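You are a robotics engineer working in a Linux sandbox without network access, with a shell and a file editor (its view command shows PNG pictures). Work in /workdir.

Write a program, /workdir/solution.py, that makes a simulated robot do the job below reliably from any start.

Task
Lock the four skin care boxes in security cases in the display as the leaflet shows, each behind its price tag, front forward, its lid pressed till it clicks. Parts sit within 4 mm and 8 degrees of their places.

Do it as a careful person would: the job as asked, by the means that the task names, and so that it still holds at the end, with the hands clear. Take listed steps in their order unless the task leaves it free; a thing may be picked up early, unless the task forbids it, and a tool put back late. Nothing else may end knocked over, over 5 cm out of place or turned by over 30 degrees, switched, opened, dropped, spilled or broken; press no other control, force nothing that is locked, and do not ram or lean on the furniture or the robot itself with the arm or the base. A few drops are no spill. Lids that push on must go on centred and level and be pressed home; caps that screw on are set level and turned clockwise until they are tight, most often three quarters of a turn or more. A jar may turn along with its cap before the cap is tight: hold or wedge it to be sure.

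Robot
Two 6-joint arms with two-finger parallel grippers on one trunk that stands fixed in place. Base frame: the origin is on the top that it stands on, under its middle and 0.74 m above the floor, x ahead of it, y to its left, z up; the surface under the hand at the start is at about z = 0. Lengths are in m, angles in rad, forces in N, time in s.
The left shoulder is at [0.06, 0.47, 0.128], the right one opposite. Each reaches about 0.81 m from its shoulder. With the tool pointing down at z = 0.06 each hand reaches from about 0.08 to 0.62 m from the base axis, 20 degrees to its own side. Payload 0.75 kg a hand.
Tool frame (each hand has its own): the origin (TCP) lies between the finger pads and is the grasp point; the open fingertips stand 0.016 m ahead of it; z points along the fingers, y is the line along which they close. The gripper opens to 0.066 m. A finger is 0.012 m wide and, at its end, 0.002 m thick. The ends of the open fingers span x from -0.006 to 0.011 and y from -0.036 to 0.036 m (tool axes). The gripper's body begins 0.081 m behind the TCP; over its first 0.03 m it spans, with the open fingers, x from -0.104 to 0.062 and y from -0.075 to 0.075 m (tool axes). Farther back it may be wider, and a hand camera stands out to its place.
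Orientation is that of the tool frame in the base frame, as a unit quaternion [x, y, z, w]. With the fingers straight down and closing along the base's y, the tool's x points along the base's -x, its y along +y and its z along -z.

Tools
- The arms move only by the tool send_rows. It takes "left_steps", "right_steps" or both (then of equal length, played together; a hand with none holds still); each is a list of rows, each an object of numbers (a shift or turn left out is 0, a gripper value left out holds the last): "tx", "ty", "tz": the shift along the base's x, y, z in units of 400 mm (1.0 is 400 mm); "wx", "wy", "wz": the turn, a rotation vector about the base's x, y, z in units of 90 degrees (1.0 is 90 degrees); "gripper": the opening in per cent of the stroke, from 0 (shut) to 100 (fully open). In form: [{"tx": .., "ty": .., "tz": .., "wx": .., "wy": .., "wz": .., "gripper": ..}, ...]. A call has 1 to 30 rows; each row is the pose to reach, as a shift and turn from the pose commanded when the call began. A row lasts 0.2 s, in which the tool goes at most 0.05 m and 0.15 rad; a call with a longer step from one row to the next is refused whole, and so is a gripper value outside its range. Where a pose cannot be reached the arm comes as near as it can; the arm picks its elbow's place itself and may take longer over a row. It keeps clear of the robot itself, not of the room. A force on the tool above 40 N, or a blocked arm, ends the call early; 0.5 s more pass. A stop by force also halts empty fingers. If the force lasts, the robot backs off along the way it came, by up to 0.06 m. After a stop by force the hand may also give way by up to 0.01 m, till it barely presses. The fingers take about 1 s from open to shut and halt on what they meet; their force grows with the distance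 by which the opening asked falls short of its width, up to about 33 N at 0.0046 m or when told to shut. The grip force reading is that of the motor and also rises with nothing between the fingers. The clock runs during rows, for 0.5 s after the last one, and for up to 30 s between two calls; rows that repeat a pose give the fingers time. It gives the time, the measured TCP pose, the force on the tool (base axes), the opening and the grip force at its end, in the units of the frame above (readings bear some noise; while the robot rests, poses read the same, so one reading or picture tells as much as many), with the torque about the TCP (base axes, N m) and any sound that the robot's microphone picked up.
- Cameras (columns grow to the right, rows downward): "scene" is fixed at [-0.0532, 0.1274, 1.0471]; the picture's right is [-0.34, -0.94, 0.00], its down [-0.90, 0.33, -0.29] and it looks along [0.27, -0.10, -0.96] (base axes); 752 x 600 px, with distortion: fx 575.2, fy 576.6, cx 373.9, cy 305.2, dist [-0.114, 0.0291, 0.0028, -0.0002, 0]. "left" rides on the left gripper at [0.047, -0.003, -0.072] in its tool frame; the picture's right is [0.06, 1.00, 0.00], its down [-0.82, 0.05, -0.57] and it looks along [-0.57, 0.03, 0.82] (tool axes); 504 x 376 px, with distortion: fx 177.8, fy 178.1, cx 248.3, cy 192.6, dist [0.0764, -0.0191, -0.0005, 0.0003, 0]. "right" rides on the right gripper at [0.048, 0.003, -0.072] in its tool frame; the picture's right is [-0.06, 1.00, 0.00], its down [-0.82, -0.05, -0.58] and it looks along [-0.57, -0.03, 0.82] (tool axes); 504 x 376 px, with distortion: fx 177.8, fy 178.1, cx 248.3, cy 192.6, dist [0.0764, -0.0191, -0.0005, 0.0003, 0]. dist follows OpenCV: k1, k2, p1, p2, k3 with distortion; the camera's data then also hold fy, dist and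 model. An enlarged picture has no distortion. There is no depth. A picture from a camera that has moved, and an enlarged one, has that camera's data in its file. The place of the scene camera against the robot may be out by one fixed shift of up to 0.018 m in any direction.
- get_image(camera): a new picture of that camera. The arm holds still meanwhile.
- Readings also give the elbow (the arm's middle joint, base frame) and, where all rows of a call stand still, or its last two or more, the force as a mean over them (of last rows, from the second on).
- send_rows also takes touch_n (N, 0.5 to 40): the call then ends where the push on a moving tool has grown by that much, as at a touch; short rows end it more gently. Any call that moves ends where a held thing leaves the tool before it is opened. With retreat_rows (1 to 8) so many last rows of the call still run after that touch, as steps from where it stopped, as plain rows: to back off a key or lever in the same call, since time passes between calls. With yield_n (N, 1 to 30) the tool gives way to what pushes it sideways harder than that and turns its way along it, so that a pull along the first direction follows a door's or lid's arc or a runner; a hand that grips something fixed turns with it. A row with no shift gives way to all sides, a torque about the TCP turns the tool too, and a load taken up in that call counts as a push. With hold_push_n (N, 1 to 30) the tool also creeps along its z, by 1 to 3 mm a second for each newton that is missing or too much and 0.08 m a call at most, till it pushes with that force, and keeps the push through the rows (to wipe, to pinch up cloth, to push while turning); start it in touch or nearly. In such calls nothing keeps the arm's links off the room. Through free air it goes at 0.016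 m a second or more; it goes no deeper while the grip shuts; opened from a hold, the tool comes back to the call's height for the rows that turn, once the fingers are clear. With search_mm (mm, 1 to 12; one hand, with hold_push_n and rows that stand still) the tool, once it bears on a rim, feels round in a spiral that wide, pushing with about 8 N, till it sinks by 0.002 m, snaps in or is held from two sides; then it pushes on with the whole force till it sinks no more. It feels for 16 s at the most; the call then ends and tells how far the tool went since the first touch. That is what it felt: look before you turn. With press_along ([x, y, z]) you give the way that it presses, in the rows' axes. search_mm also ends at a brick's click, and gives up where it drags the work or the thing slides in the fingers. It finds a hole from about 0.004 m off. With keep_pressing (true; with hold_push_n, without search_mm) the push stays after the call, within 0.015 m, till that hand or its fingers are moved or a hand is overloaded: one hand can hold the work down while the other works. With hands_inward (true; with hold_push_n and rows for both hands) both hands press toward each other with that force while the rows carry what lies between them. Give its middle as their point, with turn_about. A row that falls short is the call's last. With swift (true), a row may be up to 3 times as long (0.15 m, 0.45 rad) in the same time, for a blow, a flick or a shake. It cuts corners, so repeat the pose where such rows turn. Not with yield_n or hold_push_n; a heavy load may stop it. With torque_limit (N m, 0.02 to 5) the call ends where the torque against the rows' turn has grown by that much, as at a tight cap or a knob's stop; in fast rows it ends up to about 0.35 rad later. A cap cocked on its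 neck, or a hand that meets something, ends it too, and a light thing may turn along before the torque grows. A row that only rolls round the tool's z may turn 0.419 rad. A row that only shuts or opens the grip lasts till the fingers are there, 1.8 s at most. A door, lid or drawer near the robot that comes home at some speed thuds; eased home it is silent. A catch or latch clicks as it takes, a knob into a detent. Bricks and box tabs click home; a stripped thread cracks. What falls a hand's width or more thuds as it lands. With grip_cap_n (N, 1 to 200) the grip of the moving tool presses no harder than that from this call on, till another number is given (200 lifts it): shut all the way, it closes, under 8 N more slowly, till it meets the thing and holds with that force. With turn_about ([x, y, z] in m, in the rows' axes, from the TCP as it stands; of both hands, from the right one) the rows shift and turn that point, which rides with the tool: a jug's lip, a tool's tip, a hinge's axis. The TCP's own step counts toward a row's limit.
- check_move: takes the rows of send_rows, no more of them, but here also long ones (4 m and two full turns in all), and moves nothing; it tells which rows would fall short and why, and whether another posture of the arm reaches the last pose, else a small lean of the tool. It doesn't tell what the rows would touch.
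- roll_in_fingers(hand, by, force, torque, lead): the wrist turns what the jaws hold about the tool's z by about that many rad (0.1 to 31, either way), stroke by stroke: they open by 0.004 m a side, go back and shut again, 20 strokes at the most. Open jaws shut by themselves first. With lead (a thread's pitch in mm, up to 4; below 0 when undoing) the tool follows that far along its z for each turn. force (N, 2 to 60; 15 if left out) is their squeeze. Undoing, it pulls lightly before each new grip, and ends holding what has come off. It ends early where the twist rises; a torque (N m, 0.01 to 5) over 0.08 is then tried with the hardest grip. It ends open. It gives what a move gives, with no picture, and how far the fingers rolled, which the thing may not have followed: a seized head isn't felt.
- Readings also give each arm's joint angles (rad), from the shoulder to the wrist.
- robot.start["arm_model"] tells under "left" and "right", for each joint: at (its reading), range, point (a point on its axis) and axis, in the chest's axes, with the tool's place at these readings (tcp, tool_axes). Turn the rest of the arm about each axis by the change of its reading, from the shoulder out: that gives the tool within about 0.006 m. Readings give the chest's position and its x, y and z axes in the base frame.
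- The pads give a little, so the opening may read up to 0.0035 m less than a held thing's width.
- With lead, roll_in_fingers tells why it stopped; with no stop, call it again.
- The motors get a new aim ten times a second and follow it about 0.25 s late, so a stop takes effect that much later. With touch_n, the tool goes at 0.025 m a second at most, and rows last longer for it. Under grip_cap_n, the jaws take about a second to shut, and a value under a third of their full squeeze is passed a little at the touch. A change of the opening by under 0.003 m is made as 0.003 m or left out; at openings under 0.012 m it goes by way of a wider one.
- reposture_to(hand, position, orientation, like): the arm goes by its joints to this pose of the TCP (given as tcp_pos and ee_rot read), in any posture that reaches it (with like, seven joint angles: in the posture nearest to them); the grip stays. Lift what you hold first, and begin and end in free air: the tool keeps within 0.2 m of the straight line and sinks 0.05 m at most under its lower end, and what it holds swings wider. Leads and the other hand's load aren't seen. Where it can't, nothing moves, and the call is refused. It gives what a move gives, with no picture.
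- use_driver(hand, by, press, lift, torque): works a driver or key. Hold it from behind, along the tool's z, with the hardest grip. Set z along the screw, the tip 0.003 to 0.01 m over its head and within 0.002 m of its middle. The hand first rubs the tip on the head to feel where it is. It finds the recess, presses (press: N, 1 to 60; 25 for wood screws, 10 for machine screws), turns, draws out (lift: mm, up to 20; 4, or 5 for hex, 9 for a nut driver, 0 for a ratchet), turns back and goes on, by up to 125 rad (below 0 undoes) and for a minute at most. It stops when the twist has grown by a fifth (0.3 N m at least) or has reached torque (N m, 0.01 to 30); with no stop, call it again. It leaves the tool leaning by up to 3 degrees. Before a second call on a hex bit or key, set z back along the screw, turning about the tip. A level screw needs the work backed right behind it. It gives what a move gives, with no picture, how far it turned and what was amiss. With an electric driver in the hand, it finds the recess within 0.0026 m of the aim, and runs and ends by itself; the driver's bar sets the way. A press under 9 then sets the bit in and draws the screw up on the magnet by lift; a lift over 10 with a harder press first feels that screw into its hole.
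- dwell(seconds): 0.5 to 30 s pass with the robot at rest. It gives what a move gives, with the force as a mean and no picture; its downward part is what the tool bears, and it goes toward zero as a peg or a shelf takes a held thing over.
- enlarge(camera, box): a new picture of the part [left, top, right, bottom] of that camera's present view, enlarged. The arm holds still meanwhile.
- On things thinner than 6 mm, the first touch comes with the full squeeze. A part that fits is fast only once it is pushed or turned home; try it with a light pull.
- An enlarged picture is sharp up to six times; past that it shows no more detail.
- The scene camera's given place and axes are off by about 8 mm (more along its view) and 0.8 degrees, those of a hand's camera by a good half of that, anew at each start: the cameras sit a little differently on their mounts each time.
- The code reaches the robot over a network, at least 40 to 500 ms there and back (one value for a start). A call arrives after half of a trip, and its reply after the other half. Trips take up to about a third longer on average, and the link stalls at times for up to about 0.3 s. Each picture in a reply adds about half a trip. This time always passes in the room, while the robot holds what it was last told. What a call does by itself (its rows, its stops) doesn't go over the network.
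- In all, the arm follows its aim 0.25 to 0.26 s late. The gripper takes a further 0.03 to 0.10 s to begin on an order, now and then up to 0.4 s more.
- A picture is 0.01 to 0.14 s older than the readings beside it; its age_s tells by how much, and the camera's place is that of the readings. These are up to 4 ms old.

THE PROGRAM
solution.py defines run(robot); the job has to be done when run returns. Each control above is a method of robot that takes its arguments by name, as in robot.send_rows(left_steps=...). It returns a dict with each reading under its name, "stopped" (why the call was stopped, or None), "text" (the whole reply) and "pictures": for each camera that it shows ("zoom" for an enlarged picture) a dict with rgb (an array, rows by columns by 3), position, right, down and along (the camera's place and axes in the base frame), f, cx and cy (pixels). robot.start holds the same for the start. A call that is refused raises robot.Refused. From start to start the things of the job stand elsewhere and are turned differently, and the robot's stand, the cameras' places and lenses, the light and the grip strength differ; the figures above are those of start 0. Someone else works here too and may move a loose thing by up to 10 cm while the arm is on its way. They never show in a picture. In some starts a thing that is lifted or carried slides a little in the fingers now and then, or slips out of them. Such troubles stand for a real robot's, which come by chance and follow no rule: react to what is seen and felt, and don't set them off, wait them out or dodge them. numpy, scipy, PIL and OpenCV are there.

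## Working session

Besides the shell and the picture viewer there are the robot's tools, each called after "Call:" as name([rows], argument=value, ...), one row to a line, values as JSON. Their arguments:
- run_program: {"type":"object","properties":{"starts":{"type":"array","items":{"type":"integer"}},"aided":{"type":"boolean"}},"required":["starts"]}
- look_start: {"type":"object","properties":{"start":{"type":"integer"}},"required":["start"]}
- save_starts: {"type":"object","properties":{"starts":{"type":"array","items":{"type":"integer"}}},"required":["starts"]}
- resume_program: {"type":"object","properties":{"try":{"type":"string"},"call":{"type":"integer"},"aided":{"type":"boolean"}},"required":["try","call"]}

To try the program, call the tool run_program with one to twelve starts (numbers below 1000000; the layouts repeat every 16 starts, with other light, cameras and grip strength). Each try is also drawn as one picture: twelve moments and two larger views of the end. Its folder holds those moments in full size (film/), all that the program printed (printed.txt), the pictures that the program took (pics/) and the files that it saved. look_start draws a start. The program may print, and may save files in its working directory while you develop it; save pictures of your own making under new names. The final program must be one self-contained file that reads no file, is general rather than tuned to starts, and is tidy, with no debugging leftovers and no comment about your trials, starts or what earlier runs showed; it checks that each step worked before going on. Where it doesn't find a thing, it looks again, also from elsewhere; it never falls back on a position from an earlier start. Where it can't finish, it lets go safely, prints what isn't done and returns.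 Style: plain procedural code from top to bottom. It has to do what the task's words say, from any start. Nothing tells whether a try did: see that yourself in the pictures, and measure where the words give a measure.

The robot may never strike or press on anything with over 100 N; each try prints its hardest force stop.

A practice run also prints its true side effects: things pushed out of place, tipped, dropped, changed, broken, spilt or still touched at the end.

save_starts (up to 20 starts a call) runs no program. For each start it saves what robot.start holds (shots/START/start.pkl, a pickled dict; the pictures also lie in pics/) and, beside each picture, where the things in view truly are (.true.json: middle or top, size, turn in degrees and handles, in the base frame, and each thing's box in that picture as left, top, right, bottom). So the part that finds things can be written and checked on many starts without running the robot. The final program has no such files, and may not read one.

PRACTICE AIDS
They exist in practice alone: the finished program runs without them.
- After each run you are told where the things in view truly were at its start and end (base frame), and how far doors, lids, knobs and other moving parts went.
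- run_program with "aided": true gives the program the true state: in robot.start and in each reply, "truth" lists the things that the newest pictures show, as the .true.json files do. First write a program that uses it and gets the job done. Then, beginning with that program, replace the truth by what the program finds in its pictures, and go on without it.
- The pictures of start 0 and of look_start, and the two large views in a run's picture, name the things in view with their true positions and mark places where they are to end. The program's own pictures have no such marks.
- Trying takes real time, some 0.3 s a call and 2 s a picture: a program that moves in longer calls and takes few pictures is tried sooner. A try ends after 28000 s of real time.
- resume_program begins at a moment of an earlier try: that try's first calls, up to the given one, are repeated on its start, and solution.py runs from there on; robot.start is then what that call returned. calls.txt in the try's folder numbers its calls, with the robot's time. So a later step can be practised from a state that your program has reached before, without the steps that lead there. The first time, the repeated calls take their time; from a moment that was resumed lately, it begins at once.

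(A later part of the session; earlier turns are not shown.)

```bash
cd /workdir && cat src/40_eyes.py
```

```text
# ---------------------------------------------------------------- where a hand truly is
# The readings are off by errors that the hand camera reveals.  A Kalman filter keeps them for each arm:
# joint offsets (6), sag (2), the foot's place (6), the tool's seat (6) and a rest that changes on the way (6).

ERROR_SIZE = np.r_[[2.5 * DEG] * 6, [DEG] * 2, [2 * MM] * 3, [0.3 * DEG] * 3, [2 * MM] * 3, [0.6 * DEG] * 3, [MM] * 3, [0.3 * DEG] * 3]


def sag(q, errors):
    return np.array([0, errors[6] * (np.sin(q[1]) + np.sin(q[1] + q[2]) - 1), errors[7] * (np.sin(q[1] + q[2]) - 1), 0, 0, 0])


def foot_error(hand, errors):
    return nudged(pose(SHOULDER[hand]), errors[8:14]) @ pose(-SHOULDER[hand])


def true_tool(hand, q, errors):
    """The tool's true pose at these readings of the joints."""
    T = tool_pose(hand, q + errors[:6] + sag(q, errors))
    return nudged(foot_error(hand, errors) @ T @ nudged(pose(), errors[14:20]), errors[20:])


def joints_for(job, hand, T):
    """The readings of the joints at which the tool truly has this pose."""
    errors = job[hand]["errors"]
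    T = inverse(foot_error(hand, errors)) @ nudged(T, -errors[20:]) @ inverse(nudged(pose(), errors[14:20]))
    q = joint_angles(hand, T) - errors[:6]
    return q - sag(q, errors)


def joints_now(job, hand):
    return joint_angles(hand, reading(job, hand))


def tool_now(job, hand):
    return true_tool(hand, joints_now(job, hand), job[hand]["errors"])


def error_gradient(hand, q, errors, mount):
    """The true pose of what is mounted on the tool, and how it moves with each error."""
    T = true_tool(hand, q, errors) @ mount
    return T, np.array([offset(true_tool(hand, q, errors + 1e-5 * e) @ mount, T) / 1e-5 for e in np.eye(len(errors))]).T


def doubt_at(job, hand, q):
    """How far the tool may be from where it is thought to be at these joint angles (one standard deviation)."""
    H = error_gradient(hand, q, job[hand]["errors"], pose())[1][:3]
    return np.sqrt(np.linalg.eigvalsh(H @ job[hand]["doubt"] @ H.T).max())


def calibrate_mount(job, hand, picture):
    """Where the hand camera sits, from a picture of the open fingers."""
    given = inverse(reading(job, hand)) @ picture["given"]
    fits = []
    for depth in (-8 * MM, 0, 8 * MM):
        fingers = dict(kind="fingers", pose=pose(given[:3, 2] * depth), cov=spread(8, 0.5))
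        for shift, _ in best_shifts(picture, [visible_edges(picture, given, fingers)], 30, 2, 1):
            fingers["pose"] = shifted(fingers["pose"], given[:3, :2] @ shift * 0.07 / picture["f"])
            fits += fit([picture], dict(pose=given, cov=spread(0.001, 0.001)), [fingers])[1]
    best = max(fits, key=lambda fingers: fingers["support"])
    job[hand]["mount"] = inverse(best["pose"]) @ given
    return best["support"] > 0.8


def mask_fingers(job, hand, picture):
    covered = np.zeros_like(picture["free"])
    for side in (-1, 1):
        outline = finger_outline(side, job["reply"][hand + "_width"])
        rest = outline[[3, 0, 0]] + np.array([(1.5, 200, 0), (-10, 200, -25), (-10, 3, -25)]) * MM * [1, side, 1]
        cv2.fillPoly(covered, [np.rint(project(picture, job[hand]["mount"], np.r_[outline, rest])[0]).astype(np.int32)], 1)
    covered[:16] = 1
    picture["free"] &= 1 - cv2.dilate(covered, np.ones((7, 7), np.uint8))
    return picture


def hand_picture(job, hand):
    return mask_fingers(job, hand, prepare(job["robot"].get_image(camera=hand)["pictures"][hand]))


def on_table(job):
    """The things whose place is known and that no hand holds."""
    return [thing for thing in job["things"] if not thing.get("lost") and not thing.get("held")]


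def slid_grip(picture, arm):
    """The grip that fits the picture best among those to which the load can have slid between the pads."""
    load, eye, guesses = arm["load"], arm["mount"], []
    for turn, drop in itertools.product(np.arange(-30, 31, 5) * DEG, np.arange(-4, 21, 6) * MM):
        T = pose(PAD + UP * drop, rot_y(turn)) @ pose(-PAD) @ inverse(arm["grip"])
        for sideways in np.arange(-12, 13, 3) * MM:
            edges = visible_edges(picture, eye, dict(load, pose=shifted(T, (sideways, 0, 0))))
            guesses += [(score, shifted(T, (sideways, 0, 0))) for _, score in best_shifts(picture, [edges], 3, 3, 1)]
    fits = [fit([picture], dict(pose=eye, cov=spread(0.001, 0.001)), [dict(load, held=False, pose=T, cov=spread(np.array([5, 1, 5]), np.array([2, 6, 1])))])[1][0]
            for _, T in sorted(guesses, key=lambda guess: -guess[0])[:6]]
    return inverse(max(fits, key=lambda thing: thing["support"])["pose"]) if fits else arm["grip"]


def look(job, hand, focus=(), picture=None):
    """Measure the hand, its load and the things in its view.  False if the picture doesn't match what is expected."""
    arm, q = job[hand], joints_now(job, hand)
    picture = picture or hand_picture(job, hand)
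    kept = np.r_[np.ones(20), np.full(6, np.exp(-norm(q - arm["looked_at"]) / 0.3))]
    arm["errors"] = arm["errors"] * kept
    arm["doubt"] = arm["doubt"] * np.outer(kept, kept) + np.diag(ERROR_SIZE ** 2 * np.r_[np.full(20, 0.0004), 1.15 - kept[20:] ** 2])
    arm["looked_at"] = q
    eye, H = error_gradient(hand, q, arm["errors"], arm["mount"])
    camera = dict(pose=eye, cov=H @ arm["doubt"] @ H.T)
    blur = 2.5 * picture["f"] * np.sqrt(np.trace(camera["cov"][3:, 3:]) / 3 + np.trace(camera["cov"][:3, :3]) / 3 / 0.17 ** 2)
    load = [arm["load"]] if arm["load"] else []
    for thing in load:
        in_hand = dict(thing, held=False, pose=inverse(arm["grip"]), cov=spread(2, 3))
        if fit([picture], dict(pose=arm["mount"], cov=spread(0.001, 0.001)), [in_hand], (5, 3, 2))[1][0]["support"] < 0.6:
            arm["grip"] = slid_grip(picture, arm)
        thing["pose"] = eye @ inverse(arm["grip"] @ arm["mount"])
        thing["cov"] = lever(thing["pose"][:3, 3] - tool_now(job, hand)[:3, 3])
        thing["cov"] = thing["cov"] @ spread(2, 3) @ thing["cov"].T
    known = on_table(job) + load
    amount = {id(thing): visible_edges(picture, eye, thing, known)["weight"].sum() for thing in known}
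    near = sorted((t for t in on_table(job) if amount[id(t)] > 3 and t["kind"] != "leaflet"),
                  key=lambda t: -amount[id(t)] - 1000 * any(t is f for f in focus))[:7]
    chosen = load + near
    others = [thing for thing in known if not any(thing is c for c in chosen)]
    refined, fitted = align(picture, camera, chosen, others, blur if blur > 7 else 0)
    if match(fitted) < 0.55:
        refined, fitted = max((refined, fitted), align(picture, camera, chosen, others, max(1.5 * blur, 16)), key=lambda r: match(r[1]))
    arm.update(picture=picture, eye=refined)
    for thing in known:
        thing.update(seen=0, support=0)
    for thing, new in zip(chosen, fitted):
        thing.update(seen=new["seen"], support=new["support"])
    if match(fitted) < 0.5:
        return False
    before = arm["errors"]
    for _ in range(3):
        eye, H = error_gradient(hand, q, arm["errors"], arm["mount"])
        S = H @ arm["doubt"] @ H.T
        gain = arm["doubt"] @ H.T @ np.linalg.inv(S)
        arm["errors"] = before + gain @ (offset(refined["pose"], eye) + H @ (arm["errors"] - before))
    arm["doubt"] = arm["doubt"] - gain @ (S - refined["cov"]) @ gain.T
    for thing, new in zip(chosen, fitted):
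        if confirmed(thing) and thing["kind"] != "display":
            thing.update(pose=new["pose"], cov=new["cov"] + resting(0.4, 0.4))
            if thing.get("held"):
                arm["grip"] = inverse(new["pose"]) @ refined["pose"] @ inverse(arm["mount"])
            elif thing["kind"] in BOXES and not thing.get("read"):
                read_front(picture, refined["pose"], thing, known)
        if not thing.get("held") and thing["seen"] > 12:
            thing["missed"] = thing["support"] < 0.35
    return True


def confirmed(thing):
    """Whether the last picture showed a thing where it is thought to be."""
    return thing["seen"] > 6 and thing["support"] > 0.55


# ---------------------------------------------------------------- the scene camera

PLATES = dict(kind="plates", pose=pose(), cov=spread(0.3, 0.03))


def enlarged(job, picture, point, times):
    """An enlarged picture of the scene camera round a point."""
    ray = (project(picture, job["scene"]["pose"], point)[0] - picture["centre"]) / picture["f"]
    uv = picture["centre"] + picture["f"] * ray * (1 + np.dot(picture["barrel"], [ray @ ray, (ray @ ray) ** 2]))
    whole = np.array(picture["free"].shape[::-1])
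    half = whole / times / 2
    uv = np.clip(uv, half, whole - half)
    return prepare(job["robot"].enlarge(camera="scene", box=[int(v) for v in np.r_[uv - half, uv + half]])["pictures"]["zoom"])


def first_survey(job):
    """Calibrate the scene camera and find the things in its picture."""
    picture = prepare(job["robot"].get_image(camera="scene")["pictures"]["scene"])
    given = dict(pose=picture["given"], cov=spread(12, 0.8))
    camera, plates = align(picture, given, [PLATES], [], 45)
    camera = camera if match(plates) > 0.4 else given
    things = search(picture, camera, [kind for kind in COUNT for _ in range(COUNT[kind])], [])
    pictures = [picture]
    for reaches in ((5, 3, 2, 2), (8, 5, 3, 2, 2)):
        start = [dict(thing, cov=resting(10, 5)) for thing in things]
        camera, (_, *things) = fit(pictures, dict(given, pose=camera["pose"], prior=given["pose"]), [PLATES] + start, reaches)
        job["scene"] = camera
        if len(pictures) == 1:
            points = [t["pose"][:3, 3] for t in things if t["kind"] in BOXES or (t["kind"] != "display" and t["merit"] < 0.7)]
            points += [p for t in things if t["kind"] == "display" for p in place(t["pose"], [(-0.09, 0, 0), (0.09, 0, 0)])]
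            pictures += [enlarged(job, picture, point, 4.5) for point in points]
    job["things"] = [dict(t, cov=t["cov"] + resting(0.4, 0.4 * (t["kind"] != "display"))) for t in things if t["support"] > 0.5]
    for thing, zoom in itertools.product(job["things"], pictures[1:]):
        if thing["kind"] in BOXES and not thing.get("read"):
            read_front(zoom, camera["pose"], thing, job["things"])
```

```bash
cd /workdir && cat src/50_plan.py
```

```text
# ---------------------------------------------------------------- keeping clear

# Blocks round a finger (y counted from its pad) and round the gripper's body: from and to along x, y, z in mm.
FINGER_BLOCKS = (((-8, 13), (0, 8), (0, 17)), ((-15, 16), (0, 15), (-18, 0)),
                 ((-21, 20), (0, 23), (-36, -18)), ((-28, 30), (0, 42), (-81, -36)))
BODY_BLOCKS = (((-104, 62), (-75, 75), (-111, -81)), ((-110, 62), (-75, 75), (-240, -111)))
# The table, the robot's post and the arms' feet.
FIXED = [(pose((0.3, 0, -0.05)), (3, 3, 0.1)), (pose((0, 0, 0.4)), (0.045, 0.045, 0.8)), (pose((0, 0, 0.03)), (0.1, 0.1, 0.06))] + [
    (pose(SHOULDER[hand] * [1, 1, 0]), size) for hand in HANDS for size in ((0.11, 0.11, 0.26), (0.155, 0.145, 0.2), (0.17, 0.17, 0.012))]


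def hand_blocks(opening):
    spans = [np.array(block) * MM for block in BODY_BLOCKS]
    spans += [(np.array(block) * MM + [[0], [opening / 2], [0]]) * [[1], [side], [1]] for block in FINGER_BLOCKS for side in (-1, 1)]
    return [(pose(span.mean(axis=1)), np.ptp(span, axis=1)) for span in spans]


def bounds(things):
    return [(thing["pose"], SIZE[thing["kind"]]) for thing in things]


def obstacles(job, but=()):
    return FIXED + bounds(thing for thing in on_table(job) if not any(thing is other for other in but))


def clearance(poses, moving, fixed, most=0.03):
    """The least gap, up to a limit, between blocks that ride on these poses and fixed blocks."""
    A = (np.asarray(poses)[:, None] @ np.array([T for T, _ in moving])).reshape(-1, 4, 4)
    a = np.tile([size for _, size in moving], (len(poses), 1)) / 2
    B, b = np.array([T for T, _ in fixed]), np.array([size for _, size in fixed]) / 2
    apart = np.einsum("nmi,mij->nmj", A[:, None, :3, 3] - B[:, :3, 3], B[:, :3, :3])
    i, j = np.nonzero(norm(np.maximum(np.abs(apart) - b, 0)) < norm(a)[:, None] + most)
    if not len(i):
        return most
    u, v = A[i, :3, :3].transpose(0, 2, 1), B[j, :3, :3].transpose(0, 2, 1)
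    axes = np.concatenate([u, v, np.cross(u[:, :, None], v[:, None]).reshape(-1, 9, 3)], axis=1)
    axes = unit(axes) * (norm(axes) > 1e-3)[..., None]
    gaps = (np.abs(np.einsum("nki,ni->nk", axes, A[i, :3, 3] - B[j, :3, 3]))
            - np.einsum("nkl,nl->nk", np.abs(axes @ u.transpose(0, 2, 1)), a[i])
            - np.einsum("nkl,nl->nk", np.abs(axes @ v.transpose(0, 2, 1)), b[j]))
    return min(most, np.where(norm(axes) > 0.5, gaps, -1).max(axis=1).min())


def straight(job, hand, start, end):
    """Joint angles along a straight line between true poses of the tool."""
    d = offset(end, start)
    count = int(max(norm(d[:3]) / 0.015, norm(d[3:]) / 0.08)) + 2
    return np.array([joints_for(job, hand, nudged(start, d * share)) for share in np.linspace(0, 1, count)])


def room(q):
    """How far a posture keeps from the joints' limits and from the stretched arm."""
    return min(joint_room(q), q[2] - 0.5)


def route(job, hand, start, end, moving, fixed, lowest=0.0):
    """Legs of joint angles from one true pose to another: up, across and down, as low as is clear.  None if there is no way."""
    errors = job[hand]["errors"]
    ends = min(clearance([start, end], moving, fixed), 0.005) - MM
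    wanted = min(0.014 + 2 * doubt_at(job, hand, joints_for(job, hand, end)), 0.029)
    best, widest = None, 0.005
    for height in np.arange(max(lowest, min(start[2, 3], end[2, 3])), 0.4, 0.012):
        above = [shifted(T, UP * max(0, height - T[2, 3])) for T in (start, end)]
        up, down = straight(job, hand, start, above[0]), straight(job, hand, above[1], end)
        across = np.linspace(up[-1], down[0], int(np.abs(up[-1] - down[0]).max() / 0.035) + 2)
        gap = clearance([true_tool(hand, q, errors) for q in across], moving, fixed)
        if gap > widest and all(clearance([true_tool(hand, q, errors) for q in leg], moving, fixed) >= ends
                                and min(map(joint_room, leg)) > -0.02 for leg in (up, down)):
            best, widest = [leg for leg in (up, across, down) if np.abs(leg[0] - leg[-1]).max() > 0.002], gap + MM
            if gap >= wanted:
                break
    return best


# ---------------------------------------------------------------- choosing a grip


GRIP_DEPTH = {"case": 14 * MM, "lid": 14 * MM}
LID_OVERLAP = 8 * MM


def display_of(job):
    return next(thing for thing in job["things"] if thing["kind"] == "display")


def goal_pose(job, kind, slot):
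    """Where a part belongs."""
    x, form, _ = POCKETS[slot]
    foot = POCKET_FLOOR + (CASE_FLOOR if kind in BOXES else SIZE[form + " case"][2] - LID_OVERLAP if "lid" in kind else 0)
    return display_of(job)["pose"] @ pose((x, 0, foot + SIZE[kind][2] / 2 - SIZE["display"][2] / 2))


def entry_depth(kind, slot):
    """How far above its place a part's foot is level with the top of what it goes into or over."""
    case, box = SIZE[POCKETS[slot][1] + " case"][2], SIZE[POCKETS[slot][2]][2]
    if kind in BOXES:
        return case - CASE_FLOOR
    return SIZE["display"][2] - POCKET_FLOOR if "case" in kind else box + CASE_FLOOR - case + LID_OVERLAP


def upright(T):
    return T[2, 2] > 0.9


def grips(thing):
    """Tool poses in a thing's frame by which it can be taken as it rests, with its width there."""
    size, up = SIZE[thing["kind"]], np.rint(thing["pose"][2, :3])
    anchor = UP * (size[2] / 2 - GRIP_DEPTH.get(material_of(thing["kind"]), 12 * MM)) * upright(thing["pose"])
    for y in np.r_[np.eye(3), -np.eye(3)]:
        if abs(y @ up) < 0.5 and abs(y @ size) < 0.058 and not (y[2] and thing["kind"] not in BOXES):
            for tilt in (0, 9, -9, 18, -18, 27, -27, 36, -36, 45, -45):
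                R = np.c_[np.cross(up, y), y, -up] @ rot_y(tilt * DEG)
                yield pose(anchor - R @ PAD, R), abs(y @ size)


def reach_cost(job, hand, T, rise, moving, fixed):
    """What it costs to have the tool at a pose and straight above it; infinite where it can't be."""
    lean = np.arccos(min(1, -T[2, 2]))
    if lean > 48 * DEG or abs(T[2, 1]) > 0.3:
        return np.inf
    least = min(room(joints_for(job, hand, shifted(T, UP * h))) for h in (0, rise))
    if least < 0.06:
        return np.inf
    gap = clearance([shifted(T, UP * h) for h in np.linspace(0, rise, 4)], moving, fixed[1:], 0.015)
    if min(gap - 2 * MM, clearance([T], moving[:10], fixed[:1]) - 3 * MM) < 0:
        return np.inf
    return (lean / (30 * DEG)) ** 1.5 + 3 * max(0, 0.3 - least) + (0.015 - gap) / 0.006


def hover_rise(thing, T):
    """How far the tool rises from a grip till its fingertips stand well clear of the thing."""
    return thing["pose"][2, 3] + np.abs(thing["pose"][2, :3]) @ SIZE[thing["kind"]] / 2 + 0.04 - T[2, 3]


def pick_options(job, thing):
    """The ways of taking a thing; for one in a hand, the way it is held."""
    for hand in HANDS:
        if job[hand]["load"] is thing:
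            return [dict(hand=hand, grip=job[hand]["grip"], width=job[hand]["width"], cost=0.0, thing=thing)]
    fixed, options = obstacles(job, [thing]), []
    for hand, (grip, width) in itertools.product(HANDS, grips(thing)):
        T = thing["pose"] @ grip
        cost = reach_cost(job, hand, T, hover_rise(thing, T), hand_blocks(min(STROKE, width + 0.02)), fixed)
        if cost < np.inf:
            options.append(dict(hand=hand, grip=grip, width=width, cost=cost, thing=thing))
    return options


def with_goals(job, options, goals, rise, fixed, most_lean):
    """Those ways of taking a thing that can also set it at one of the goals, the cheapest first."""
    plans = []
    for option, goal in itertools.product(options, goals):
        T = goal @ option["grip"]
        if -T[2, 2] > np.cos(most_lean):
            cost = reach_cost(job, option["hand"], T, rise, hand_blocks(min(STROKE, option["width"] + 0.012)), fixed)
            if cost < np.inf:
                plans.append(dict(option, goal=goal, cost=option["cost"] + cost))
    return sorted(plans, key=lambda plan: plan["cost"])


def in_slot(job, slot):
    """The parts that have been set into a slot: case, box, lid."""
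    parts = [thing for thing in job["things"] if slot is not None and thing.get("slot") == slot]
    return sorted(parts, key=lambda thing: parts_of(slot).index(thing["kind"]))


def parts_of(slot):
    _, form, box = POCKETS[slot]
    return [form + " case", box, form + " lid"]


def direct_plans(job, thing, slot, options):
    """Ways to bring a thing to its slot.  A lid is pressed, so the tool must stand straight over it."""
    kind = thing["kind"]
    goals = [goal_pose(job, kind, slot) @ S for S in ([pose()] if kind in BOXES else symmetries(kind))]
    plans = with_goals(job, options, goals, entry_depth(kind, slot) + 0.02, obstacles(job, [thing] + in_slot(job, slot)),
                       (14 if "lid" in kind else 40) * DEG)
    for plan in plans:
        blind = max(0, (plan["goal"] @ plan["grip"])[2, 0])
        plan.update(slot=slot, cost=plan["cost"] + 7 * blind)
    return plans


def free_spots(job, thing):
    """Places on the table with room for a thing and for the fingers round it."""
    spots = TABLE[30:140:5, 30:-30:5].reshape(-1, 3)
    free = np.full(len(spots), 0.05)
    for T, size in obstacles(job, [thing])[1:]:
        local = (spots + UP * 0.005 - T[:3, 3]) @ T[:3, :3]
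        free = np.minimum(free, norm(np.maximum(np.abs(local) - np.array(size) / 2, 0)) - norm(SIZE[thing["kind"]][:2]) / 2)
    return spots[free > 0.015], free[free > 0.015]


def detour_plans(job, thing, slot, options):
    """Ways to set a thing down on the table, upright if it can be, where it is better to take."""
    if not options:
        return []
    kind, (spots, free) = thing["kind"], free_spots(job, thing)
    near = SHOULDER[min(HANDS, key=lambda hand: norm(SHOULDER[hand] - goal_pose(job, kind, slot)[:3, 3]))]
    able = SHOULDER[min(options, key=lambda option: option["cost"])["hand"]]
    stretch = sum(np.maximum(0, norm(spots - shoulder) - 0.48) for shoulder in (near, able))
    chosen, plans, fixed = [], [], obstacles(job, [thing])
    for spot in spots[np.argsort(stretch - 0.7 * free + 0.1 * norm(spots - thing["pose"][:3, 3]))]:
        if len(chosen) < 6 and all(norm(spot - other) > 0.045 for other in chosen):
            chosen.append(spot)
    lying = [rot_x(np.pi / 2), rot_x(-np.pi / 2), rot_y(np.pi / 2), rot_y(-np.pi / 2)]
    for sides in ([np.eye(3)], lying, [rot_x(np.pi)]):
        for spot, turn in itertools.product(chosen if not plans else [], np.arange(0, 360, 45) * DEG):
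            goals = [pose(spot + UP * (np.abs(R[2]) @ SIZE[kind] / 2), rot_z(turn) @ R) for R in sides]
            plans += with_goals(job, options, goals, 0.02, fixed, 48 * DEG)[:1]
    plans = sorted(plans, key=lambda plan: plan["cost"])[:14]
    for plan in plans:
        later = dict(thing, pose=plan["goal"], held=False)
        then = dict(job, things=[other for other in job["things"] if other is not thing])
        onward = direct_plans(then, later, slot, pick_options(then, later)) if upright(plan["goal"]) else []
        plan.update(slot=None, cost=plan["cost"] + 2 + min([way["cost"] for way in onward] + [9]))
    return plans


def carrying(thing, grip, width):
    return hand_blocks(width) + [(inverse(grip), SIZE[thing["kind"]])]


def workable(job, plan):
    """Whether there is a way from the grip to the goal, and the robot lets the hand so near to the arm's foot."""
    hand, thing, T = plan["hand"], plan["thing"], plan["thing"]["pose"] @ plan["grip"]
    rise = 0.015 + (0 if plan["slot"] is None else entry_depth(thing["kind"], plan["slot"]))
    if route(job, hand, shifted(T, UP * 0.01), shifted(plan["goal"] @ plan["grip"], UP * rise),
             carrying(thing, plan["grip"], plan["width"]), obstacles(job, [thing])) is None:
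        return False
    inward = (SHOULDER[hand] - T[:3, 3]) * [1, 1, 0]
    if thing.get("held") or norm(inward) > 0.26:
        return True
    path = [tool_pose(hand, q) for q in np.linspace(joints_now(job, hand), joints_for(job, hand, shifted(T, UP * 0.2)), 8)[1:]]
    path.append(tool_pose(hand, joints_for(job, hand, shifted(T, unit(inward) * 5 * MM))))
    return "body" not in job["robot"].check_move(**{hand + "_steps": rows_to(job[hand]["command"], path)})["text"]


def slot_for(kind):
    return next(slot for slot in range(len(POCKETS)) if kind in parts_of(slot))


def preference(job, plan):
    """Cheap plans first; among like ones, the hand that is out and the low parts, which tall ones would hem in."""
    tall = plan["slot"] is not None and POCKETS[plan["slot"]][1] == "tall"
    return plan["cost"] + 0.3 * job[plan["hand"]]["parked"] + 2.2 * tall + plan["thing"].get("failures", 0)


def best_of(job, plans, limit=np.inf):
    ranked = sorted((plan for plan in plans if plan["cost"] < limit), key=lambda plan: preference(job, plan))
    return next((plan for plan in ranked[:12] if workable(job, plan)), None)


def plan_move(job, pairs):
    """The best way to bring one of these things to its slot; else to a better place on the table; else to clear a neighbour away."""
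    options = {id(thing): pick_options(job, thing) for thing, _ in pairs}
    plans = [plan for thing, slot in pairs if not thing.get("regrip") and (upright(thing["pose"]) or thing.get("held"))
             for plan in direct_plans(job, thing, slot, options[id(thing)])]
    plan = best_of(job, plans, 3.3) or best_of(job, plans + [
        plan for thing, slot in pairs for plan in detour_plans(job, thing, slot, options[id(thing)])])
    stuck = pairs[0][0]
    for other in sorted(uncovered(job), key=lambda other: norm(other["pose"][:2, 3] - stuck["pose"][:2, 3]))[:4]:
        if not plan and not stuck.get("held") and other is not stuck and (other.get("slot") is None or "case" in other["kind"]):
            plan = best_of(job, detour_plans(job, other, slot_for(other["kind"]), pick_options(job, other)))
            stuck["failures"] = stuck.get("failures", 0) + bool(plan)
    if not plan:
        raise Trouble("no way to move the " + stuck["kind"])
    return plan
```

```bash
cd /workdir && cat src/60_act.py src/70_find.py src/90_main.py
```

```text
# ---------------------------------------------------------------- moving among the things

def other_hand(hand):
    return HANDS[1 - HANDS.index(hand)]


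def glide(job, hand, T, speed=0.06):
    """Straight to a true pose nearby."""
    follow(job, hand, timed(hand, straight(job, hand, tool_now(job, hand), T), speed))


def travel(job, hand, T, opening=None, lowest=0.0):
    """To a true pose, over whatever stands between."""
    arm, width = job[hand], max(job["reply"][hand + "_width"], opening or 0)
    moving = carrying(arm["load"], arm["grip"], width) if arm["load"] else hand_blocks(width)
    legs = route(job, hand, tool_now(job, hand), T, moving, obstacles(job), lowest)
    if legs is None:
        raise Trouble("no clear way for the %s arm" % hand)
    arm["parked"] = False
    if legs:
        follow(job, hand, np.concatenate([timed(hand, leg, 0.17) for leg in legs]), opening)


def parking(hand):
    side = np.sign(SHOULDER[hand][1])
    return pose((0.14, 0.7 * side, 0.3), rot_z(1.2 * side) @ rot_y(np.pi))


def park(job, hand):
    """Out of the way of the other arm and of the scene camera."""
    if not job[hand]["parked"]:
        try:
            travel(job, hand, parking(hand), lowest=0.2)
        except Trouble:
            now = tool_now(job, hand)
            glide(job, hand, shifted(now, UP * max(0, 0.2 - now[2, 3])))
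            job[hand]["synced"] = False
        if not job[hand]["synced"]:
            reposture(job, hand, parking(hand))
        job[hand]["parked"] = True


def set_opening(job, hand, opening):
    send(job, hand, [job[hand]["command"]], opening)
    return job["reply"][hand + "_width"]


def grasping(job, hand, width):
    """Shut the fingers and tell whether they stop at this width."""
    return -4.5 * MM < set_opening(job, hand, 0) - width < 2 * MM


def see(job, hand, thing, also=()):
    """Look, and make sure that a thing is where it is thought to be."""
    if not look(job, hand, [thing, *also]) or not confirmed(thing):
        raise Trouble("the %s is not seen where it was" % thing["kind"])


# ---------------------------------------------------------------- taking and setting down

STIFFNESS = np.array([90.0, 190.0, 190.0, 20.0, 35.0, 10.0])


def pick(job, plan):
    hand, thing, grip, width = plan["hand"], plan["thing"], plan["grip"], plan["width"]
    arm = job[hand]
    arm["opening"] = min(STROKE, width + 0.02)
    park(job, other_hand(hand))
    rise = hover_rise(thing, thing["pose"] @ grip)
    for _ in range(4):
        unsure = doubt_at(job, hand, joints_for(job, hand, thing["pose"] @ grip)) > 3.5 * MM
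        travel(job, hand, shifted(thing["pose"] @ grip, UP * (rise + 0.04 * unsure)), arm["opening"])
        see(job, hand, thing)
        miss = offset(tool_now(job, hand), shifted(thing["pose"] @ grip, UP * rise))
        if norm(miss[:3]) < 4 * MM and norm(miss[3:]) < 3 * DEG:
            break
    for speed in (0.09, 0.06, 0.06):
        glide(job, hand, thing["pose"] @ grip, speed)
        see(job, hand, thing)
        miss = offset(tool_now(job, hand), thing["pose"] @ grip)
        if norm(miss[:3]) < 2.5 * MM and norm(miss[3:]) < 2 * DEG:
            break
    if norm(miss[:3]) > 6 * MM or not grasping(job, hand, width):
        raise Trouble("the fingers did not close on the " + thing["kind"])
    thing.update(held=True, slot=None, regrip=False)
    along_pads = [1, 0, 1] * (inverse(thing["pose"] @ grip) @ tool_now(job, hand))[:3, 3]
    arm.update(load=thing, grip=grip @ pose(along_pads), width=width)


def see_load(job, plan):
    """Look at the held thing and at its slot."""
    hand, thing = plan["hand"], plan["thing"]
    see(job, hand, thing, in_slot(job, plan["slot"]) + [display_of(job)])
    slide = offset(job[hand]["grip"], plan["grip"])
    if norm(slide[:3]) > 4 * MM or norm(slide[3:]) > 4 * DEG:
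        raise Trouble("the %s slid in the fingers" % thing["kind"])


def seat_of(job, plan):
    """The planned goal, moved to where the slot's case truly stands."""
    goal = plan["goal"]
    for case in in_slot(job, plan["slot"])[:1]:
        nominal = goal_pose(job, case["kind"], plan["slot"])
        d = min((offset(case["pose"] @ S, nominal) for S in symmetries(case["kind"])), key=lambda d: abs(d[5]))
        goal = nudged(goal, d * [1, 1, 0, 0, 0, 1])
    return goal


def foot_gap(job, plan, height):
    """The nudge that takes the held thing's foot to this height over its seat, and how far its corners are out sideways."""
    thing, wanted = plan["thing"], shifted(seat_of(job, plan), UP * height)
    half = SIZE[thing["kind"]] / 2
    foot, corners = pose(-UP * half[2]), rectangle(0, 0, -half[2], half[0], half[1])
    return offset(wanted @ foot, thing["pose"] @ foot), norm((place(thing["pose"], corners) - place(wanted, corners))[:, :2]).max()


def trim(job, hand, gap):
    """Close a small sideways gap of the load's foot by the waist and the wrist alone, which have little friction."""
    q, load, free = joints_now(job, hand), job[hand]["load"], [0, 3, 4, 5]
    foot = place(load["pose"], -UP * SIZE[load["kind"]][2] / 2)
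    J = lever(foot - tool_now(job, hand)[:3, 3]) @ jacobian(hand, q)
    allowed = np.array([0.3 * MM, 0.3 * MM, 5 * MM, 0.8 * DEG, 0.8 * DEG, 0.4 * DEG])
    q[free] += np.linalg.lstsq(J[:, free] / allowed[:, None], gap / allowed, rcond=None)[0]
    follow(job, hand, [q])


def enter(job, plan, entry, within):
    """Line the held thing up just over the height at which it meets its seat's rim, and take it in."""
    hand, kind, near = plan["hand"], plan["thing"]["kind"], False
    for _ in range(7):
        if near:
            trim(job, hand, gap)
        else:
            glide(job, hand, shifted(seat_of(job, plan), UP * (entry + 5 * MM)) @ job[hand]["grip"])
        see_load(job, plan)
        gap, sideways = foot_gap(job, plan, entry + 5 * MM)
        near = abs(gap[2]) < 3.5 * MM and norm(gap[3:5]) < 1.5 * DEG and sideways < 5 * MM
        if near and sideways < within:
            break
        within += 0.15 * MM
    else:
        raise Trouble("the %s does not line up with its place" % kind)
    glide(job, hand, shifted(tool_now(job, hand), foot_gap(job, plan, entry - 5 * MM)[0][:3]), 0.03)
    see_load(job, plan)
    gap, sideways = foot_gap(job, plan, entry - 5 * MM)
    if gap[2] < -4 * MM or sideways > 4 * MM:
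        raise Trouble("the %s does not go in" % kind)


def press(job, hand):
    """Push straight down, harder by steps, till the lid clicks.  The joints give like springs."""
    arm, rest = job[hand], job[hand]["command"]
    give, aim, felt = jacobian(hand, joints_now(job, hand))[2] / STIFFNESS, 0.0, 0.0
    while not arm["clicked"] and felt < 33 and aim < 70:
        aim += np.clip(0.7 * (36 - felt), 3, 14)
        send(job, hand, [tool_pose(hand, joint_angles(hand, rest) - give * share) for share in (aim - 2, aim, aim, aim)])
        felt = job["reply"][hand + "_force"][2]
    send(job, hand, [rest, rest])
    if not arm["clicked"]:
        raise Trouble("the lid did not click")


def let_go(job, hand, T, slot):
    """Open the fingers, take the load to rest at this pose, and rise from it."""
    arm, thing = job[hand], job[hand]["load"]
    thing.update(held=False, pose=T, cov=resting(1.2, 2), slot=slot)
    arm["load"] = None
    set_opening(job, hand, min(STROKE, arm["width"] + 0.012))
    now = tool_now(job, hand)
    glide(job, hand, shifted(now, UP * hover_rise(thing, now)), 0.12)


def put(job, plan):
    hand, thing, slot = plan["hand"], plan["thing"], plan["slot"]
    arm, kind = job[hand], thing["kind"]
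    entry = 0 if slot is None else entry_depth(kind, slot)
    travel(job, hand, shifted(plan["goal"], UP * (entry + 0.015)) @ arm["grip"])
    see_load(job, plan)
    arm["clicked"] = False
    if slot is None:
        glide(job, hand, plan["goal"] @ arm["grip"], 0.04)
    elif "lid" in kind:
        enter(job, plan, entry, 2.5 * MM)
        enter(job, plan, LID_OVERLAP, 0.8 * MM)
        press(job, hand)
    else:
        enter(job, plan, entry, MM)
        glide(job, hand, shifted(seat_of(job, plan), UP * (7.5 * MM if kind in BOXES else 0.7 * MM)) @ arm["grip"])
    let_go(job, hand, seat_of(job, plan), slot)
    if not look(job, hand, [thing]) or thing["support"] < 0.35:
        raise Trouble("the %s is not seen where it was set down" % kind)


# ---------------------------------------------------------------- looking again

def visit(job, point, headings, back, height, focus=()):
    """Take the hand that gets there best to where its camera looks at a point from one of these headings."""
    views = [(hand, pose(point * [1, 1, 0] + rot_z(a) @ (back, 0, height), rot_z(a) @ rot_x(np.pi))) for hand in HANDS for a in headings]
    views = [(hand, T) for hand, T in views if room(joints_for(job, hand, T)) > 0.06
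             and clearance([T], hand_blocks(STROKE), obstacles(job)) > 0.02]
    if not views:
        return None
    hand, T = max(views, key=lambda view: min(room(joints_for(job, *view)), 0.5) - 0.1 * job[view[0]]["parked"])
    park(job, other_hand(hand))
    travel(job, hand, T, STROKE, height)
    look(job, hand, focus)
    return hand


def read_box(job, thing):
    """Go round a box till its print tells where its front is."""
    T = thing["pose"]
    sides = [axis for axis in np.r_[-T[:3, 1::-1].T, T[:3, 1::-1].T] if abs(axis[2]) < 0.5]
    sides = sides[::2] if upright(T) and SIZE[thing["kind"]][0] != SIZE[thing["kind"]][1] else sides
    for turn, side in itertools.product((0, 0.6, -0.6), sides):
        if not thing.get("read"):
            visit(job, thing["pose"][:3, 3], [np.arctan2(side[1], side[0]) + turn], 0.1, 0.15, [thing])
            if thing.get("missed"):
                break
    if not thing.get("read") and upright(thing["pose"]):
        raise Trouble("the front of the %s is not seen" % thing["kind"])


def absent(job):
    """The kinds of the things whose place isn't known, one entry a thing."""
    there = [thing["kind"] for thing in job["things"] if not thing.get("lost")]
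    return [kind for kind in COUNT if kind != "leaflet" for _ in range(COUNT[kind] - there.count(kind))]


def take_in(job, found):
    """Enter a thing that was found, in place of the nearest lost one of its kind."""
    lost = [thing for thing in job["things"] if thing.get("lost") and thing["kind"] == found["kind"]]
    thing = min(lost, key=lambda thing: norm(thing["pose"][:3, 3] - found["pose"][:3, 3]), default=None)
    if thing is None:
        thing = dict(kind=found["kind"])
        job["things"].append(thing)
    tumbled = thing.get("tumbled", False) or not upright(found["pose"])
    thing.update(pose=found["pose"], cov=found["cov"], lost=False, missed=False, read=False, slot=None, tumbled=tumbled)
    return thing


def uncovered(job):
    """The parts that lie loose or uppermost in their slot."""
    return [thing for thing in on_table(job) if thing["kind"] not in ("display", "leaflet")
            and (thing.get("slot") is None or in_slot(job, thing["slot"])[-1] is thing)]


def check_closely(job, picture, thing):
    """Fit one thing in an enlarged picture of the scene camera."""
    zoom = enlarged(job, picture, thing["pose"][:3, 3], 4.5)
    others = [other for other in on_table(job) if other is not thing]
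    _, (new,) = fit([zoom], job["scene"], [dict(thing, cov=thing["cov"] + resting(3, 4))], (10, 7, 4, 3, 2), others)
    thing.update(seen=new["seen"], support=new["support"])
    if confirmed(thing) and thing.get("slot") is None:
        thing.update(pose=new["pose"], cov=new["cov"] + resting(1.5, 1))
        if thing["kind"] in BOXES and not thing.get("read"):
            read_front(zoom, job["scene"]["pose"], thing, on_table(job))


def survey(job):
    """Check the things in the scene camera's picture, and search it for those that are no longer where they were."""
    for hand in HANDS:
        park(job, hand)
    picture = prepare(job["robot"].get_image(camera="scene")["pictures"]["scene"])
    for thing in uncovered(job):
        others = [other for other in on_table(job) if other is not thing]
        _, (new,) = fit([picture], job["scene"], [dict(thing, cov=resting(1, 1.5))], (2, 2), others)
        thing.update(seen=new["seen"], support=new["support"])
        if not confirmed(thing) or thing.get("missed"):
            check_closely(job, picture, thing)
        thing["missed"] = not confirmed(thing)
        thing["lost"] = thing["missed"] and thing.get("slot") is None
    for fallen in (False, True):
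        for found in search(picture, job["scene"], absent(job), on_table(job), fallen):
            check_closely(job, picture, take_in(job, found))


def hunt(job):
    """Look with the hand cameras for what the scene camera doesn't show, first where it was last."""
    headings = np.arange(8) * np.pi / 4
    for thing in [thing for thing in uncovered(job) if thing.get("missed")]:
        visit(job, thing["pose"][:3, 3], headings, 0.02, 0.19, [thing])
        thing["lost"] = thing["support"] < 0.35
        thing.update(missed=False, slot=None if thing["lost"] else thing.get("slot"))
    places = [thing["pose"][:3, 3] for thing in job["things"] if thing.get("lost")]
    places += [np.array([x, y * side, 0]) for x, y in ((0.14, 0.15), (0.32, 0.1), (0.26, 0.34), (0.42, 0.28), (0.25, 0.5)) for side in (1, -1)]
    for point in places:
        hand = visit(job, point, headings, 0.02, 0.19) if absent(job) else None
        for fallen in (False, True) if hand else ():
            for found in search(job[hand]["picture"], job[hand]["eye"], absent(job), on_table(job), fallen):
                take_in(job, found)


# ---------------------------------------------------------------- the job

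MOST_FAILURES = 6


def begin(robot):
    job = dict(robot=robot, reply=robot.start, things=[])
    for hand in HANDS:
        job[hand] = dict(errors=np.zeros(len(ERROR_SIZE)), doubt=np.diag(ERROR_SIZE ** 2), looked_at=np.zeros(6), load=None,
                         lag_up=LAG_UP.copy(), lag_down=LAG_DOWN.copy(), parked=True, clicked=False)
        reposture(job, hand, parking(hand))
    first_survey(job)
    latest, job["reply"] = job["reply"], robot.start
    for hand in HANDS:
        picture = prepare(robot.start["pictures"][hand])
        calibrate_mount(job, hand, picture)
        look(job, hand, picture=mask_fingers(job, hand, picture))
    job["reply"] = latest
    return job


def next_pairs(job):
    """The loose parts of the first step that isn't finished, each with a slot that waits for it."""
    loose = [thing for thing in job["things"] if thing.get("held")] or [
        thing for thing in on_table(job) if thing.get("slot") is None and thing.get("failures", 0) < MOST_FAILURES]
    for step in range(3):
        pairs = [(thing, slot) for slot in range(len(POCKETS)) for thing in loose
                 if len(in_slot(job, slot)) == step and thing["kind"] == parts_of(slot)[step]]
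        if pairs:
            return pairs
    return []


def recover(job):
    """After a step that failed: rise clear, and find out what the hands hold and where the things are."""
    for hand in HANDS:
        arm, load = job[hand], job[hand]["load"]
        if load and not grasping(job, hand, arm["width"]):
            load.update(held=False, lost=True, tumbled=True)
            arm["load"] = load = None
        if not arm["parked"]:
            if not load:
                set_opening(job, hand, max(job["reply"][hand + "_width"], arm.get("opening", 0)))
            now = tool_now(job, hand)
            glide(job, hand, shifted(now, UP * max(0.01, 0.15 - now[2, 3])))
            if load:
                if not arm["synced"]:
                    reposture(job, hand, reading(job, hand))
                look(job, hand)
                return
    survey(job)
    hunt(job)


def run(robot):
    job, troubled = begin(robot), False
    hunt(job)
    for _ in range(80):
        thing = None
        try:
            if troubled:
                recover(job)
                troubled = False
            pairs = next_pairs(job)
            if not pairs:
                break
            thing = pairs[0][0]
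            for thing, _ in pairs:
                if thing["kind"] in BOXES and not thing.get("read") and not thing.get("held"):
                    read_box(job, thing)
            plan = plan_move(job, pairs)
            thing = plan["thing"]
            if not thing.get("held"):
                pick(job, plan)
            put(job, plan)
        except (Trouble, robot.Refused):
            troubled = True
            if thing:
                thing["failures"] = thing.get("failures", 0) + 1
                thing["regrip"] = thing.get("held", False) and thing["failures"] % 3 == 0
    for hand in HANDS:
        park(job, hand)
```

```bash
cd /workdir && cat dev/harness.py && cat dev/lg.sh && cat dev/lib.py && cat dev/p2.py && ls dev runs
```

```text
# ================= development harness
import pickle, time, traceback, os, sys
np.set_printoptions(precision=3,suppress=True,linewidth=170)
_LOG=open('log.txt','w'); _N=[0]; _JOB=[None]
def log(*a): print(*a,file=_LOG); _LOG.flush()
def fmt(d): return '['+' '.join('%5.1f'%v for v in d[:3]/MM)+' |'+' '.join('%5.2f'%v for v in d[3:]/DEG)+']'
def _draw(picture,camera,things,scale=2,gain=1.3):
    im=np.clip(picture['rgb']*gain,0,255).astype(np.uint8)[:,:,::-1].copy()
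    im[picture['free']==0]=im[picture['free']==0]//2+np.array([60,0,0],np.uint8)
    im=cv2.resize(im,None,fx=scale,fy=scale,interpolation=cv2.INTER_CUBIC)
    for t in things:
        e=visible_edges(picture,camera,t,things)
        if len(e['uv'])==0: continue
        d,tr=edge_points(picture,e,2)
        for u,dd,w in zip(e['uv'],d,tr):
            cv2.circle(im,tuple(np.rint(((u+0.5)*scale-0.5)*16).astype(int)),18,(0,255,0) if w>0.3 and abs(dd)<1.2 else (0,0,255),-1,cv2.LINE_AA,4)
    return im
LIMIT=420
class _Rec:
    def __init__(s,r): s._r=r; s.start=r.start; s.Refused=r.Refused; s.n=0; s.moves=[]; s.truth=None
    def __getattr__(s,name):
        def call(**kw):
            s.n+=1
            if s.n>LIMIT: raise RuntimeError('call limit')
            try: r=getattr(s._r,name)(**kw)
            except s.Refused as e: log('  REFUSED',name,str(e)[:200]); raise
            if 'clock' in r and 'left_tcp_pos' in r:
                s.clock=r['clock']; s.moves.append((s.n,name,kw,{k:v for k,v in r.items() if k not in('pictures','truth')}))
                extra=[l for l in r['text'].split('\n') if l.split(':')[0] not in r or 'heard' in l or 'out of reach' in l]
                if r.get('stopped') or extra: log('   #%d t=%.0f'%(s.n,r['clock']),name,'STOPPED' if r.get('stopped') else '',r.get('stopped') or '',' / '.join(extra)[:400])
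            if r.get('truth'): s.truth=r['truth']
            s.last=r
            return r
        return call
def _wrap(name,before=None,after=None):
    f=globals()[name]
    def g(*a,**k):
        c=before(*a,**k) if before else None
        r=f(*a,**k)
        if after: after(c,r,*a,**k)
        return r
    globals()[name]=g
def _state(job): return {k:({a:b for a,b in v.items() if a!='picture'} if k in HANDS else v) for k,v in job.items() if k not in('robot','reply')}|dict(reply={k:v for k,v in job['reply'].items() if k!='pictures'})
def _look0(job,hand,focus=(),picture=None,**k):
    _JOB[0]=job; return tool_now(job,hand),pickle.dumps(_state(job)),job[hand].get('grip'),time.process_time()
def _look1(c,ok,job,hand,focus=(),picture=None,**k):
    _N[0]+=1; arm=job[hand]; R=job['robot']; os.makedirs('looks',exist_ok=True)
    things=on_table(job)+([arm['load']] if arm['load'] else [])
    s='  L%03d #%d t=%.0f %s %s %.1fs arm%s'%(_N[0],R.n,job['reply']['clock'],hand[0],'ok' if ok else 'FAIL',time.process_time()-c[3],fmt(offset(tool_now(job,hand),c[0])))
    if arm['load']:
        s+=' inhand'+fmt(offset(inverse(arm['grip']),inverse(c[2])))
        if _GOAL: s+=' goal'+fmt(offset(arm['load']['pose'],seat_of(job,_GOAL[0])))
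    s+=' '+' '.join('%s%s:%.2f/%.0f'%('*' if t.get('held') else '',''.join(w[0] for w in t['kind'].split()),t['support'],t['seen']) for t in things if t.get('seen',0)>3)
    log(s)
    cv2.imwrite('looks/%03d.jpg'%_N[0],_draw(arm['picture'],arm['eye']['pose'],things))
    P=arm['picture']; pickle.dump((c[1],hand,dict({k:P[k] for k in('free','f','centre','given','barrel')},rgb=P['rgb'].astype(np.float16)),[[i for i,t in enumerate(job['things']) if t is f][0] for f in focus],getattr(R,'truth',None)),open('looks/%03d.pkl'%_N[0],'wb'))
_wrap('look',_look0,_look1)
_GOAL=[]
def _pick0(job,plan,*a,**k):
    _GOAL[:]=[]; t=plan['thing']; R=job['robot']
    log('PICK #%d t=%.0f'%(R.n,job['reply']['clock']),t['kind'],t['pose'][:3,3],plan['hand'],'tilt %.0f cost %.1f'%(np.degrees(np.arcsin((t['pose']@plan['grip'])[2,0])),plan['cost']),'DETOUR %s'%plan['goal'][:3,3] if plan['slot'] is None else 'slot %d'%plan['slot'],'read' if t.get('read') else '')
    pickle.dump(_state(job),open('state_%03d.pkl'%R.n,'wb'))
_wrap('pick',_pick0,lambda c,r,job,plan,*a,**k: log('  gripped %.1f force %.0f'%(job['reply'][plan['hand']+'_width']/MM,job['reply'][plan['hand']+'_grip_force'])))
def _put0(job,plan): _GOAL[:]=[plan]
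def _put1(c,r,job,plan): log('  PUT slot',plan['slot'],fmt(offset(plan['thing']['pose'],plan['goal'])))
_wrap('put',_put0,_put1)
def _press1(c,r,job,hand):
    out=[]
    for n,name,kw,r in job['robot'].moves:
        if n>c:
            W=rot_z(joint_angles(hand,reading(dict(reply=r),hand))[0]); out.append('%s%s'%(np.round(np.array(r[hand+'_force'])@W).astype(int),'*'*('heard' in r)))
    log('  PRESS',*out)
_wrap('press',lambda job,hand: job['robot'].n,_press1)
def _things(job): return ' '.join('%s%s(%.0f,%.0f,%.0f)%s'%(''.join(w[0] for w in t['kind'].split()),'' if upright(t['pose']) else '~',*(t['pose'][:3,3]/MM),''.join('!'+k for k in('lost','missed') if t.get(k))) for t in job['things'] if t['kind'] not in('leaflet',))
def _survey0(job):
    _JOB[0]=job; pickle.dump(_state(job),open('survey_%03d.pkl'%job['robot'].n,'wb')); return time.process_time()
_wrap('survey',_survey0,lambda c,r,job: log('SURVEY #%d %.1fs'%(job['robot'].n,time.process_time()-c),_things(job),absent(job)))
_wrap('first_survey',None,lambda c,r,job: log('FIRST',_things(job),absent(job)))
_wrap('visit',lambda job,point,h,*a,**k: log('VISIT #%d'%job['robot'].n,point))
_wrap('take_in',None,lambda c,r,job,f: log('  FOUND',f['kind'],f['pose'][:3,3],f['pose'][2,:3].round(1),'%.2f'%f['merit']))
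_wrap('slid_grip',lambda p,arm: time.process_time(),lambda c,r,p,arm: log('  SLID %.1fs'%(time.process_time()-c),fmt(offset(inverse(r),inverse(arm['grip'])))))
_wrap('plan_move',lambda *a: time.process_time(),lambda c,r,*a: log('  planned in %.1fs'%(time.process_time()-c)) if time.process_time()-c>4 else None)
_T=Trouble.__init__
_TR=[]
def _trouble(s,*a): log('  TROUBLE',*a); _TR.append(str(a[0])[:60]); _T(s,*a)
Trouble.__init__=_trouble
_run=run
def run(robot):
    R=_Rec(robot)
    try: _run(R)
    except Exception: tb='\n'.join(l[:150] for l in traceback.format_exc().split('\n') if l.strip(' ^~')); print('CRASH',tb[-300:]); log(tb)
    print(len(_TR),'troubles',_TR[:4])
    pickle.dump(R.moves,open('moves.pkl','wb'))
    if _JOB[0]: pickle.dump(_state(_JOB[0]),open('state_end.pkl','wb'))
#!/bin/sh
# compact log: events, and the look before each trouble
awk -v W=${W:-170} '/^  L[0-9]/{last=$0; next} /TROUBLE|SLID/{if(last!=""){gsub(/  +/," ",last); print substr(last,1,W+40)}; last=""} /gripped|PUT slot/{next} /^(SURVEY|FIRST)/{s=$1" "$2" "$3; for(i=4;i<=NF;i++) if($i~/[!~\[\]\x27]/) s=s" "$i; print s; next} {print substr($0,1,W)}' /workdir/runs/$1/log.txt
import glob, pickle, json, sys, time
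_src=''.join(open(f).read() for f in sorted(glob.glob('/workdir/src/*.py')))
open('/tmp/_built.py','w').write(_src)
exec(compile(_src,'/tmp/_built.py','exec'))
np.set_printoptions(precision=3,suppress=True,linewidth=170)
def kind_of(n):
    n=n.replace('security ','').replace('lock ','').replace(' box','')
    return n if n in SIZE else None
def true_things(truth,sd=(0.3,0.3,0.05),rd=(0.02,0.02,0.3)):
    out=[]
    for t in truth:
        k=kind_of(t['name'])
        if k: out.append(dict(kind=k,pose=pose(t['centre'],rot_z(t['yaw']*DEG)),cov=spread(np.array(sd),np.array(rd))))
    return out
def draw(picture,camera,things,scale=1,gain=1.3,others=()):
    im=np.clip(picture['rgb']*gain,0,255).astype(np.uint8)[:,:,::-1].copy()
    im[picture['free']==0]=im[picture['free']==0]//2+np.array([60,0,0],np.uint8)
    im=cv2.resize(im,None,fx=scale,fy=scale,interpolation=cv2.INTER_CUBIC)
    for t in things:
        e=visible_edges(picture,camera,t,list(things)+list(others))
        if len(e['uv'])==0: continue
        d,tr=edge_points(picture,e,2)
        for u,dd,w in zip(e['uv'],d,tr):
            c=(0,255,0) if w>0.3 and abs(dd)<1.2 else (0,0,255)
            cv2.circle(im,tuple(np.rint(((u+0.5)*scale-0.5)*16).astype(int)),16,c,-1,cv2.LINE_AA,4)
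    return im
def back(picture,camera,uv,z):
    d=camera[:3,:3]@np.r_[(np.array(uv)-picture['centre'])/picture['f'],1]
    return camera[:3,3]+d*(z-camera[2,3])/d[2]
def fmt(d): return '['+' '.join('%5.1f'%v for v in d[:3]/MM)+' |'+' '.join('%5.2f'%v for v in d[3:]/DEG)+']'
def grid(ims,cols,path):
    h=max(i.shape[0] for i in ims); w=max(i.shape[1] for i in ims)
    c=np.zeros(((len(ims)+cols-1)//cols*h,cols*w,3),np.uint8)
    for k,i in enumerate(ims): c[k//cols*h:k//cols*h+i.shape[0],k%cols*w:k%cols*w+i.shape[1]]=i
    cv2.imwrite(path,c)
import sys; sys.path.insert(0,'/workdir/dev')
from p1 import *
class RR:
    def check_move(s,**k): return dict(text='')
for s in map(int,sys.argv[1:]) if sys.argv[1:] else range(16):
    job=layout(s); t0=time.time(); out=[]; job['robot']=RR()
    for h in HANDS: job[h].update(parked=True,command=parking(h)); job['reply'][h+'_tcp_pos']=parking(h)[:3,3]; job['reply'][h+'_ee_rot']=Rotation.from_matrix(parking(h)[:3,:3]).as_quat()
    for k in range(18):
        pairs=next_pairs(job)
        if not pairs: break
        try: p=plan_move(job,pairs)
        except Trouble as e: out.append('NONE(%s)'%e); t,sl=pairs[0]; t.update(pose=goal_pose(job,t['kind'],sl),slot=sl); continue
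        t=p['thing']; h=p['hand']; t.update(pose=p['goal'],slot=p['slot']); job[h]['parked']=False; job[other_hand(h)]['parked']=True
        out.append('%s%s%+03.0f/%.1f'%('' if p['slot'] is None else p['slot'],h[0],np.degrees(np.arcsin(p['grip'][2,0])),p['cost'])+('>(%.2f,%.2f)'%tuple(p['goal'][:2,3]) if p['slot'] is None else ''))
    print('%2d'%s,' '.join(out).replace('+00','').replace('-00',''),'%.0fs'%(time.time()-t0),flush=True)
dev:
__pycache__
cat.py
data.py
f1.py
f2.py
f3.py
f4.py
fake.py
g1.py
g2.py
h1.py
h2.py
h3.py
harness.py
k1.py
k2.py
k3.py
k4.py
k5.py
k6.py
kin.py
lg.sh
lib.py
mont.py
p1.py
p2.py
p3.py
rig.py
s1.py
s10.py
s2.py
s3.py
s4.py
s5.py
s6.py
s7.py
s8.py
s9.py
t1.py
tr.py
x_body.py
x_stiff.py

runs:
002_start1
003_start1
004_start1
005_start0
005_start10
006_start0
006_start1
007_start18
007_start19
007_start20
007_start21
007_start22
007_start23
007_start24
007_start25
008_start17
008_start18
009_start17
009_start18
010_start17
010_start18
011_start17
011_start18
012_start17
013_start18
014_start32
014_start33
014_start34
014_start35
```

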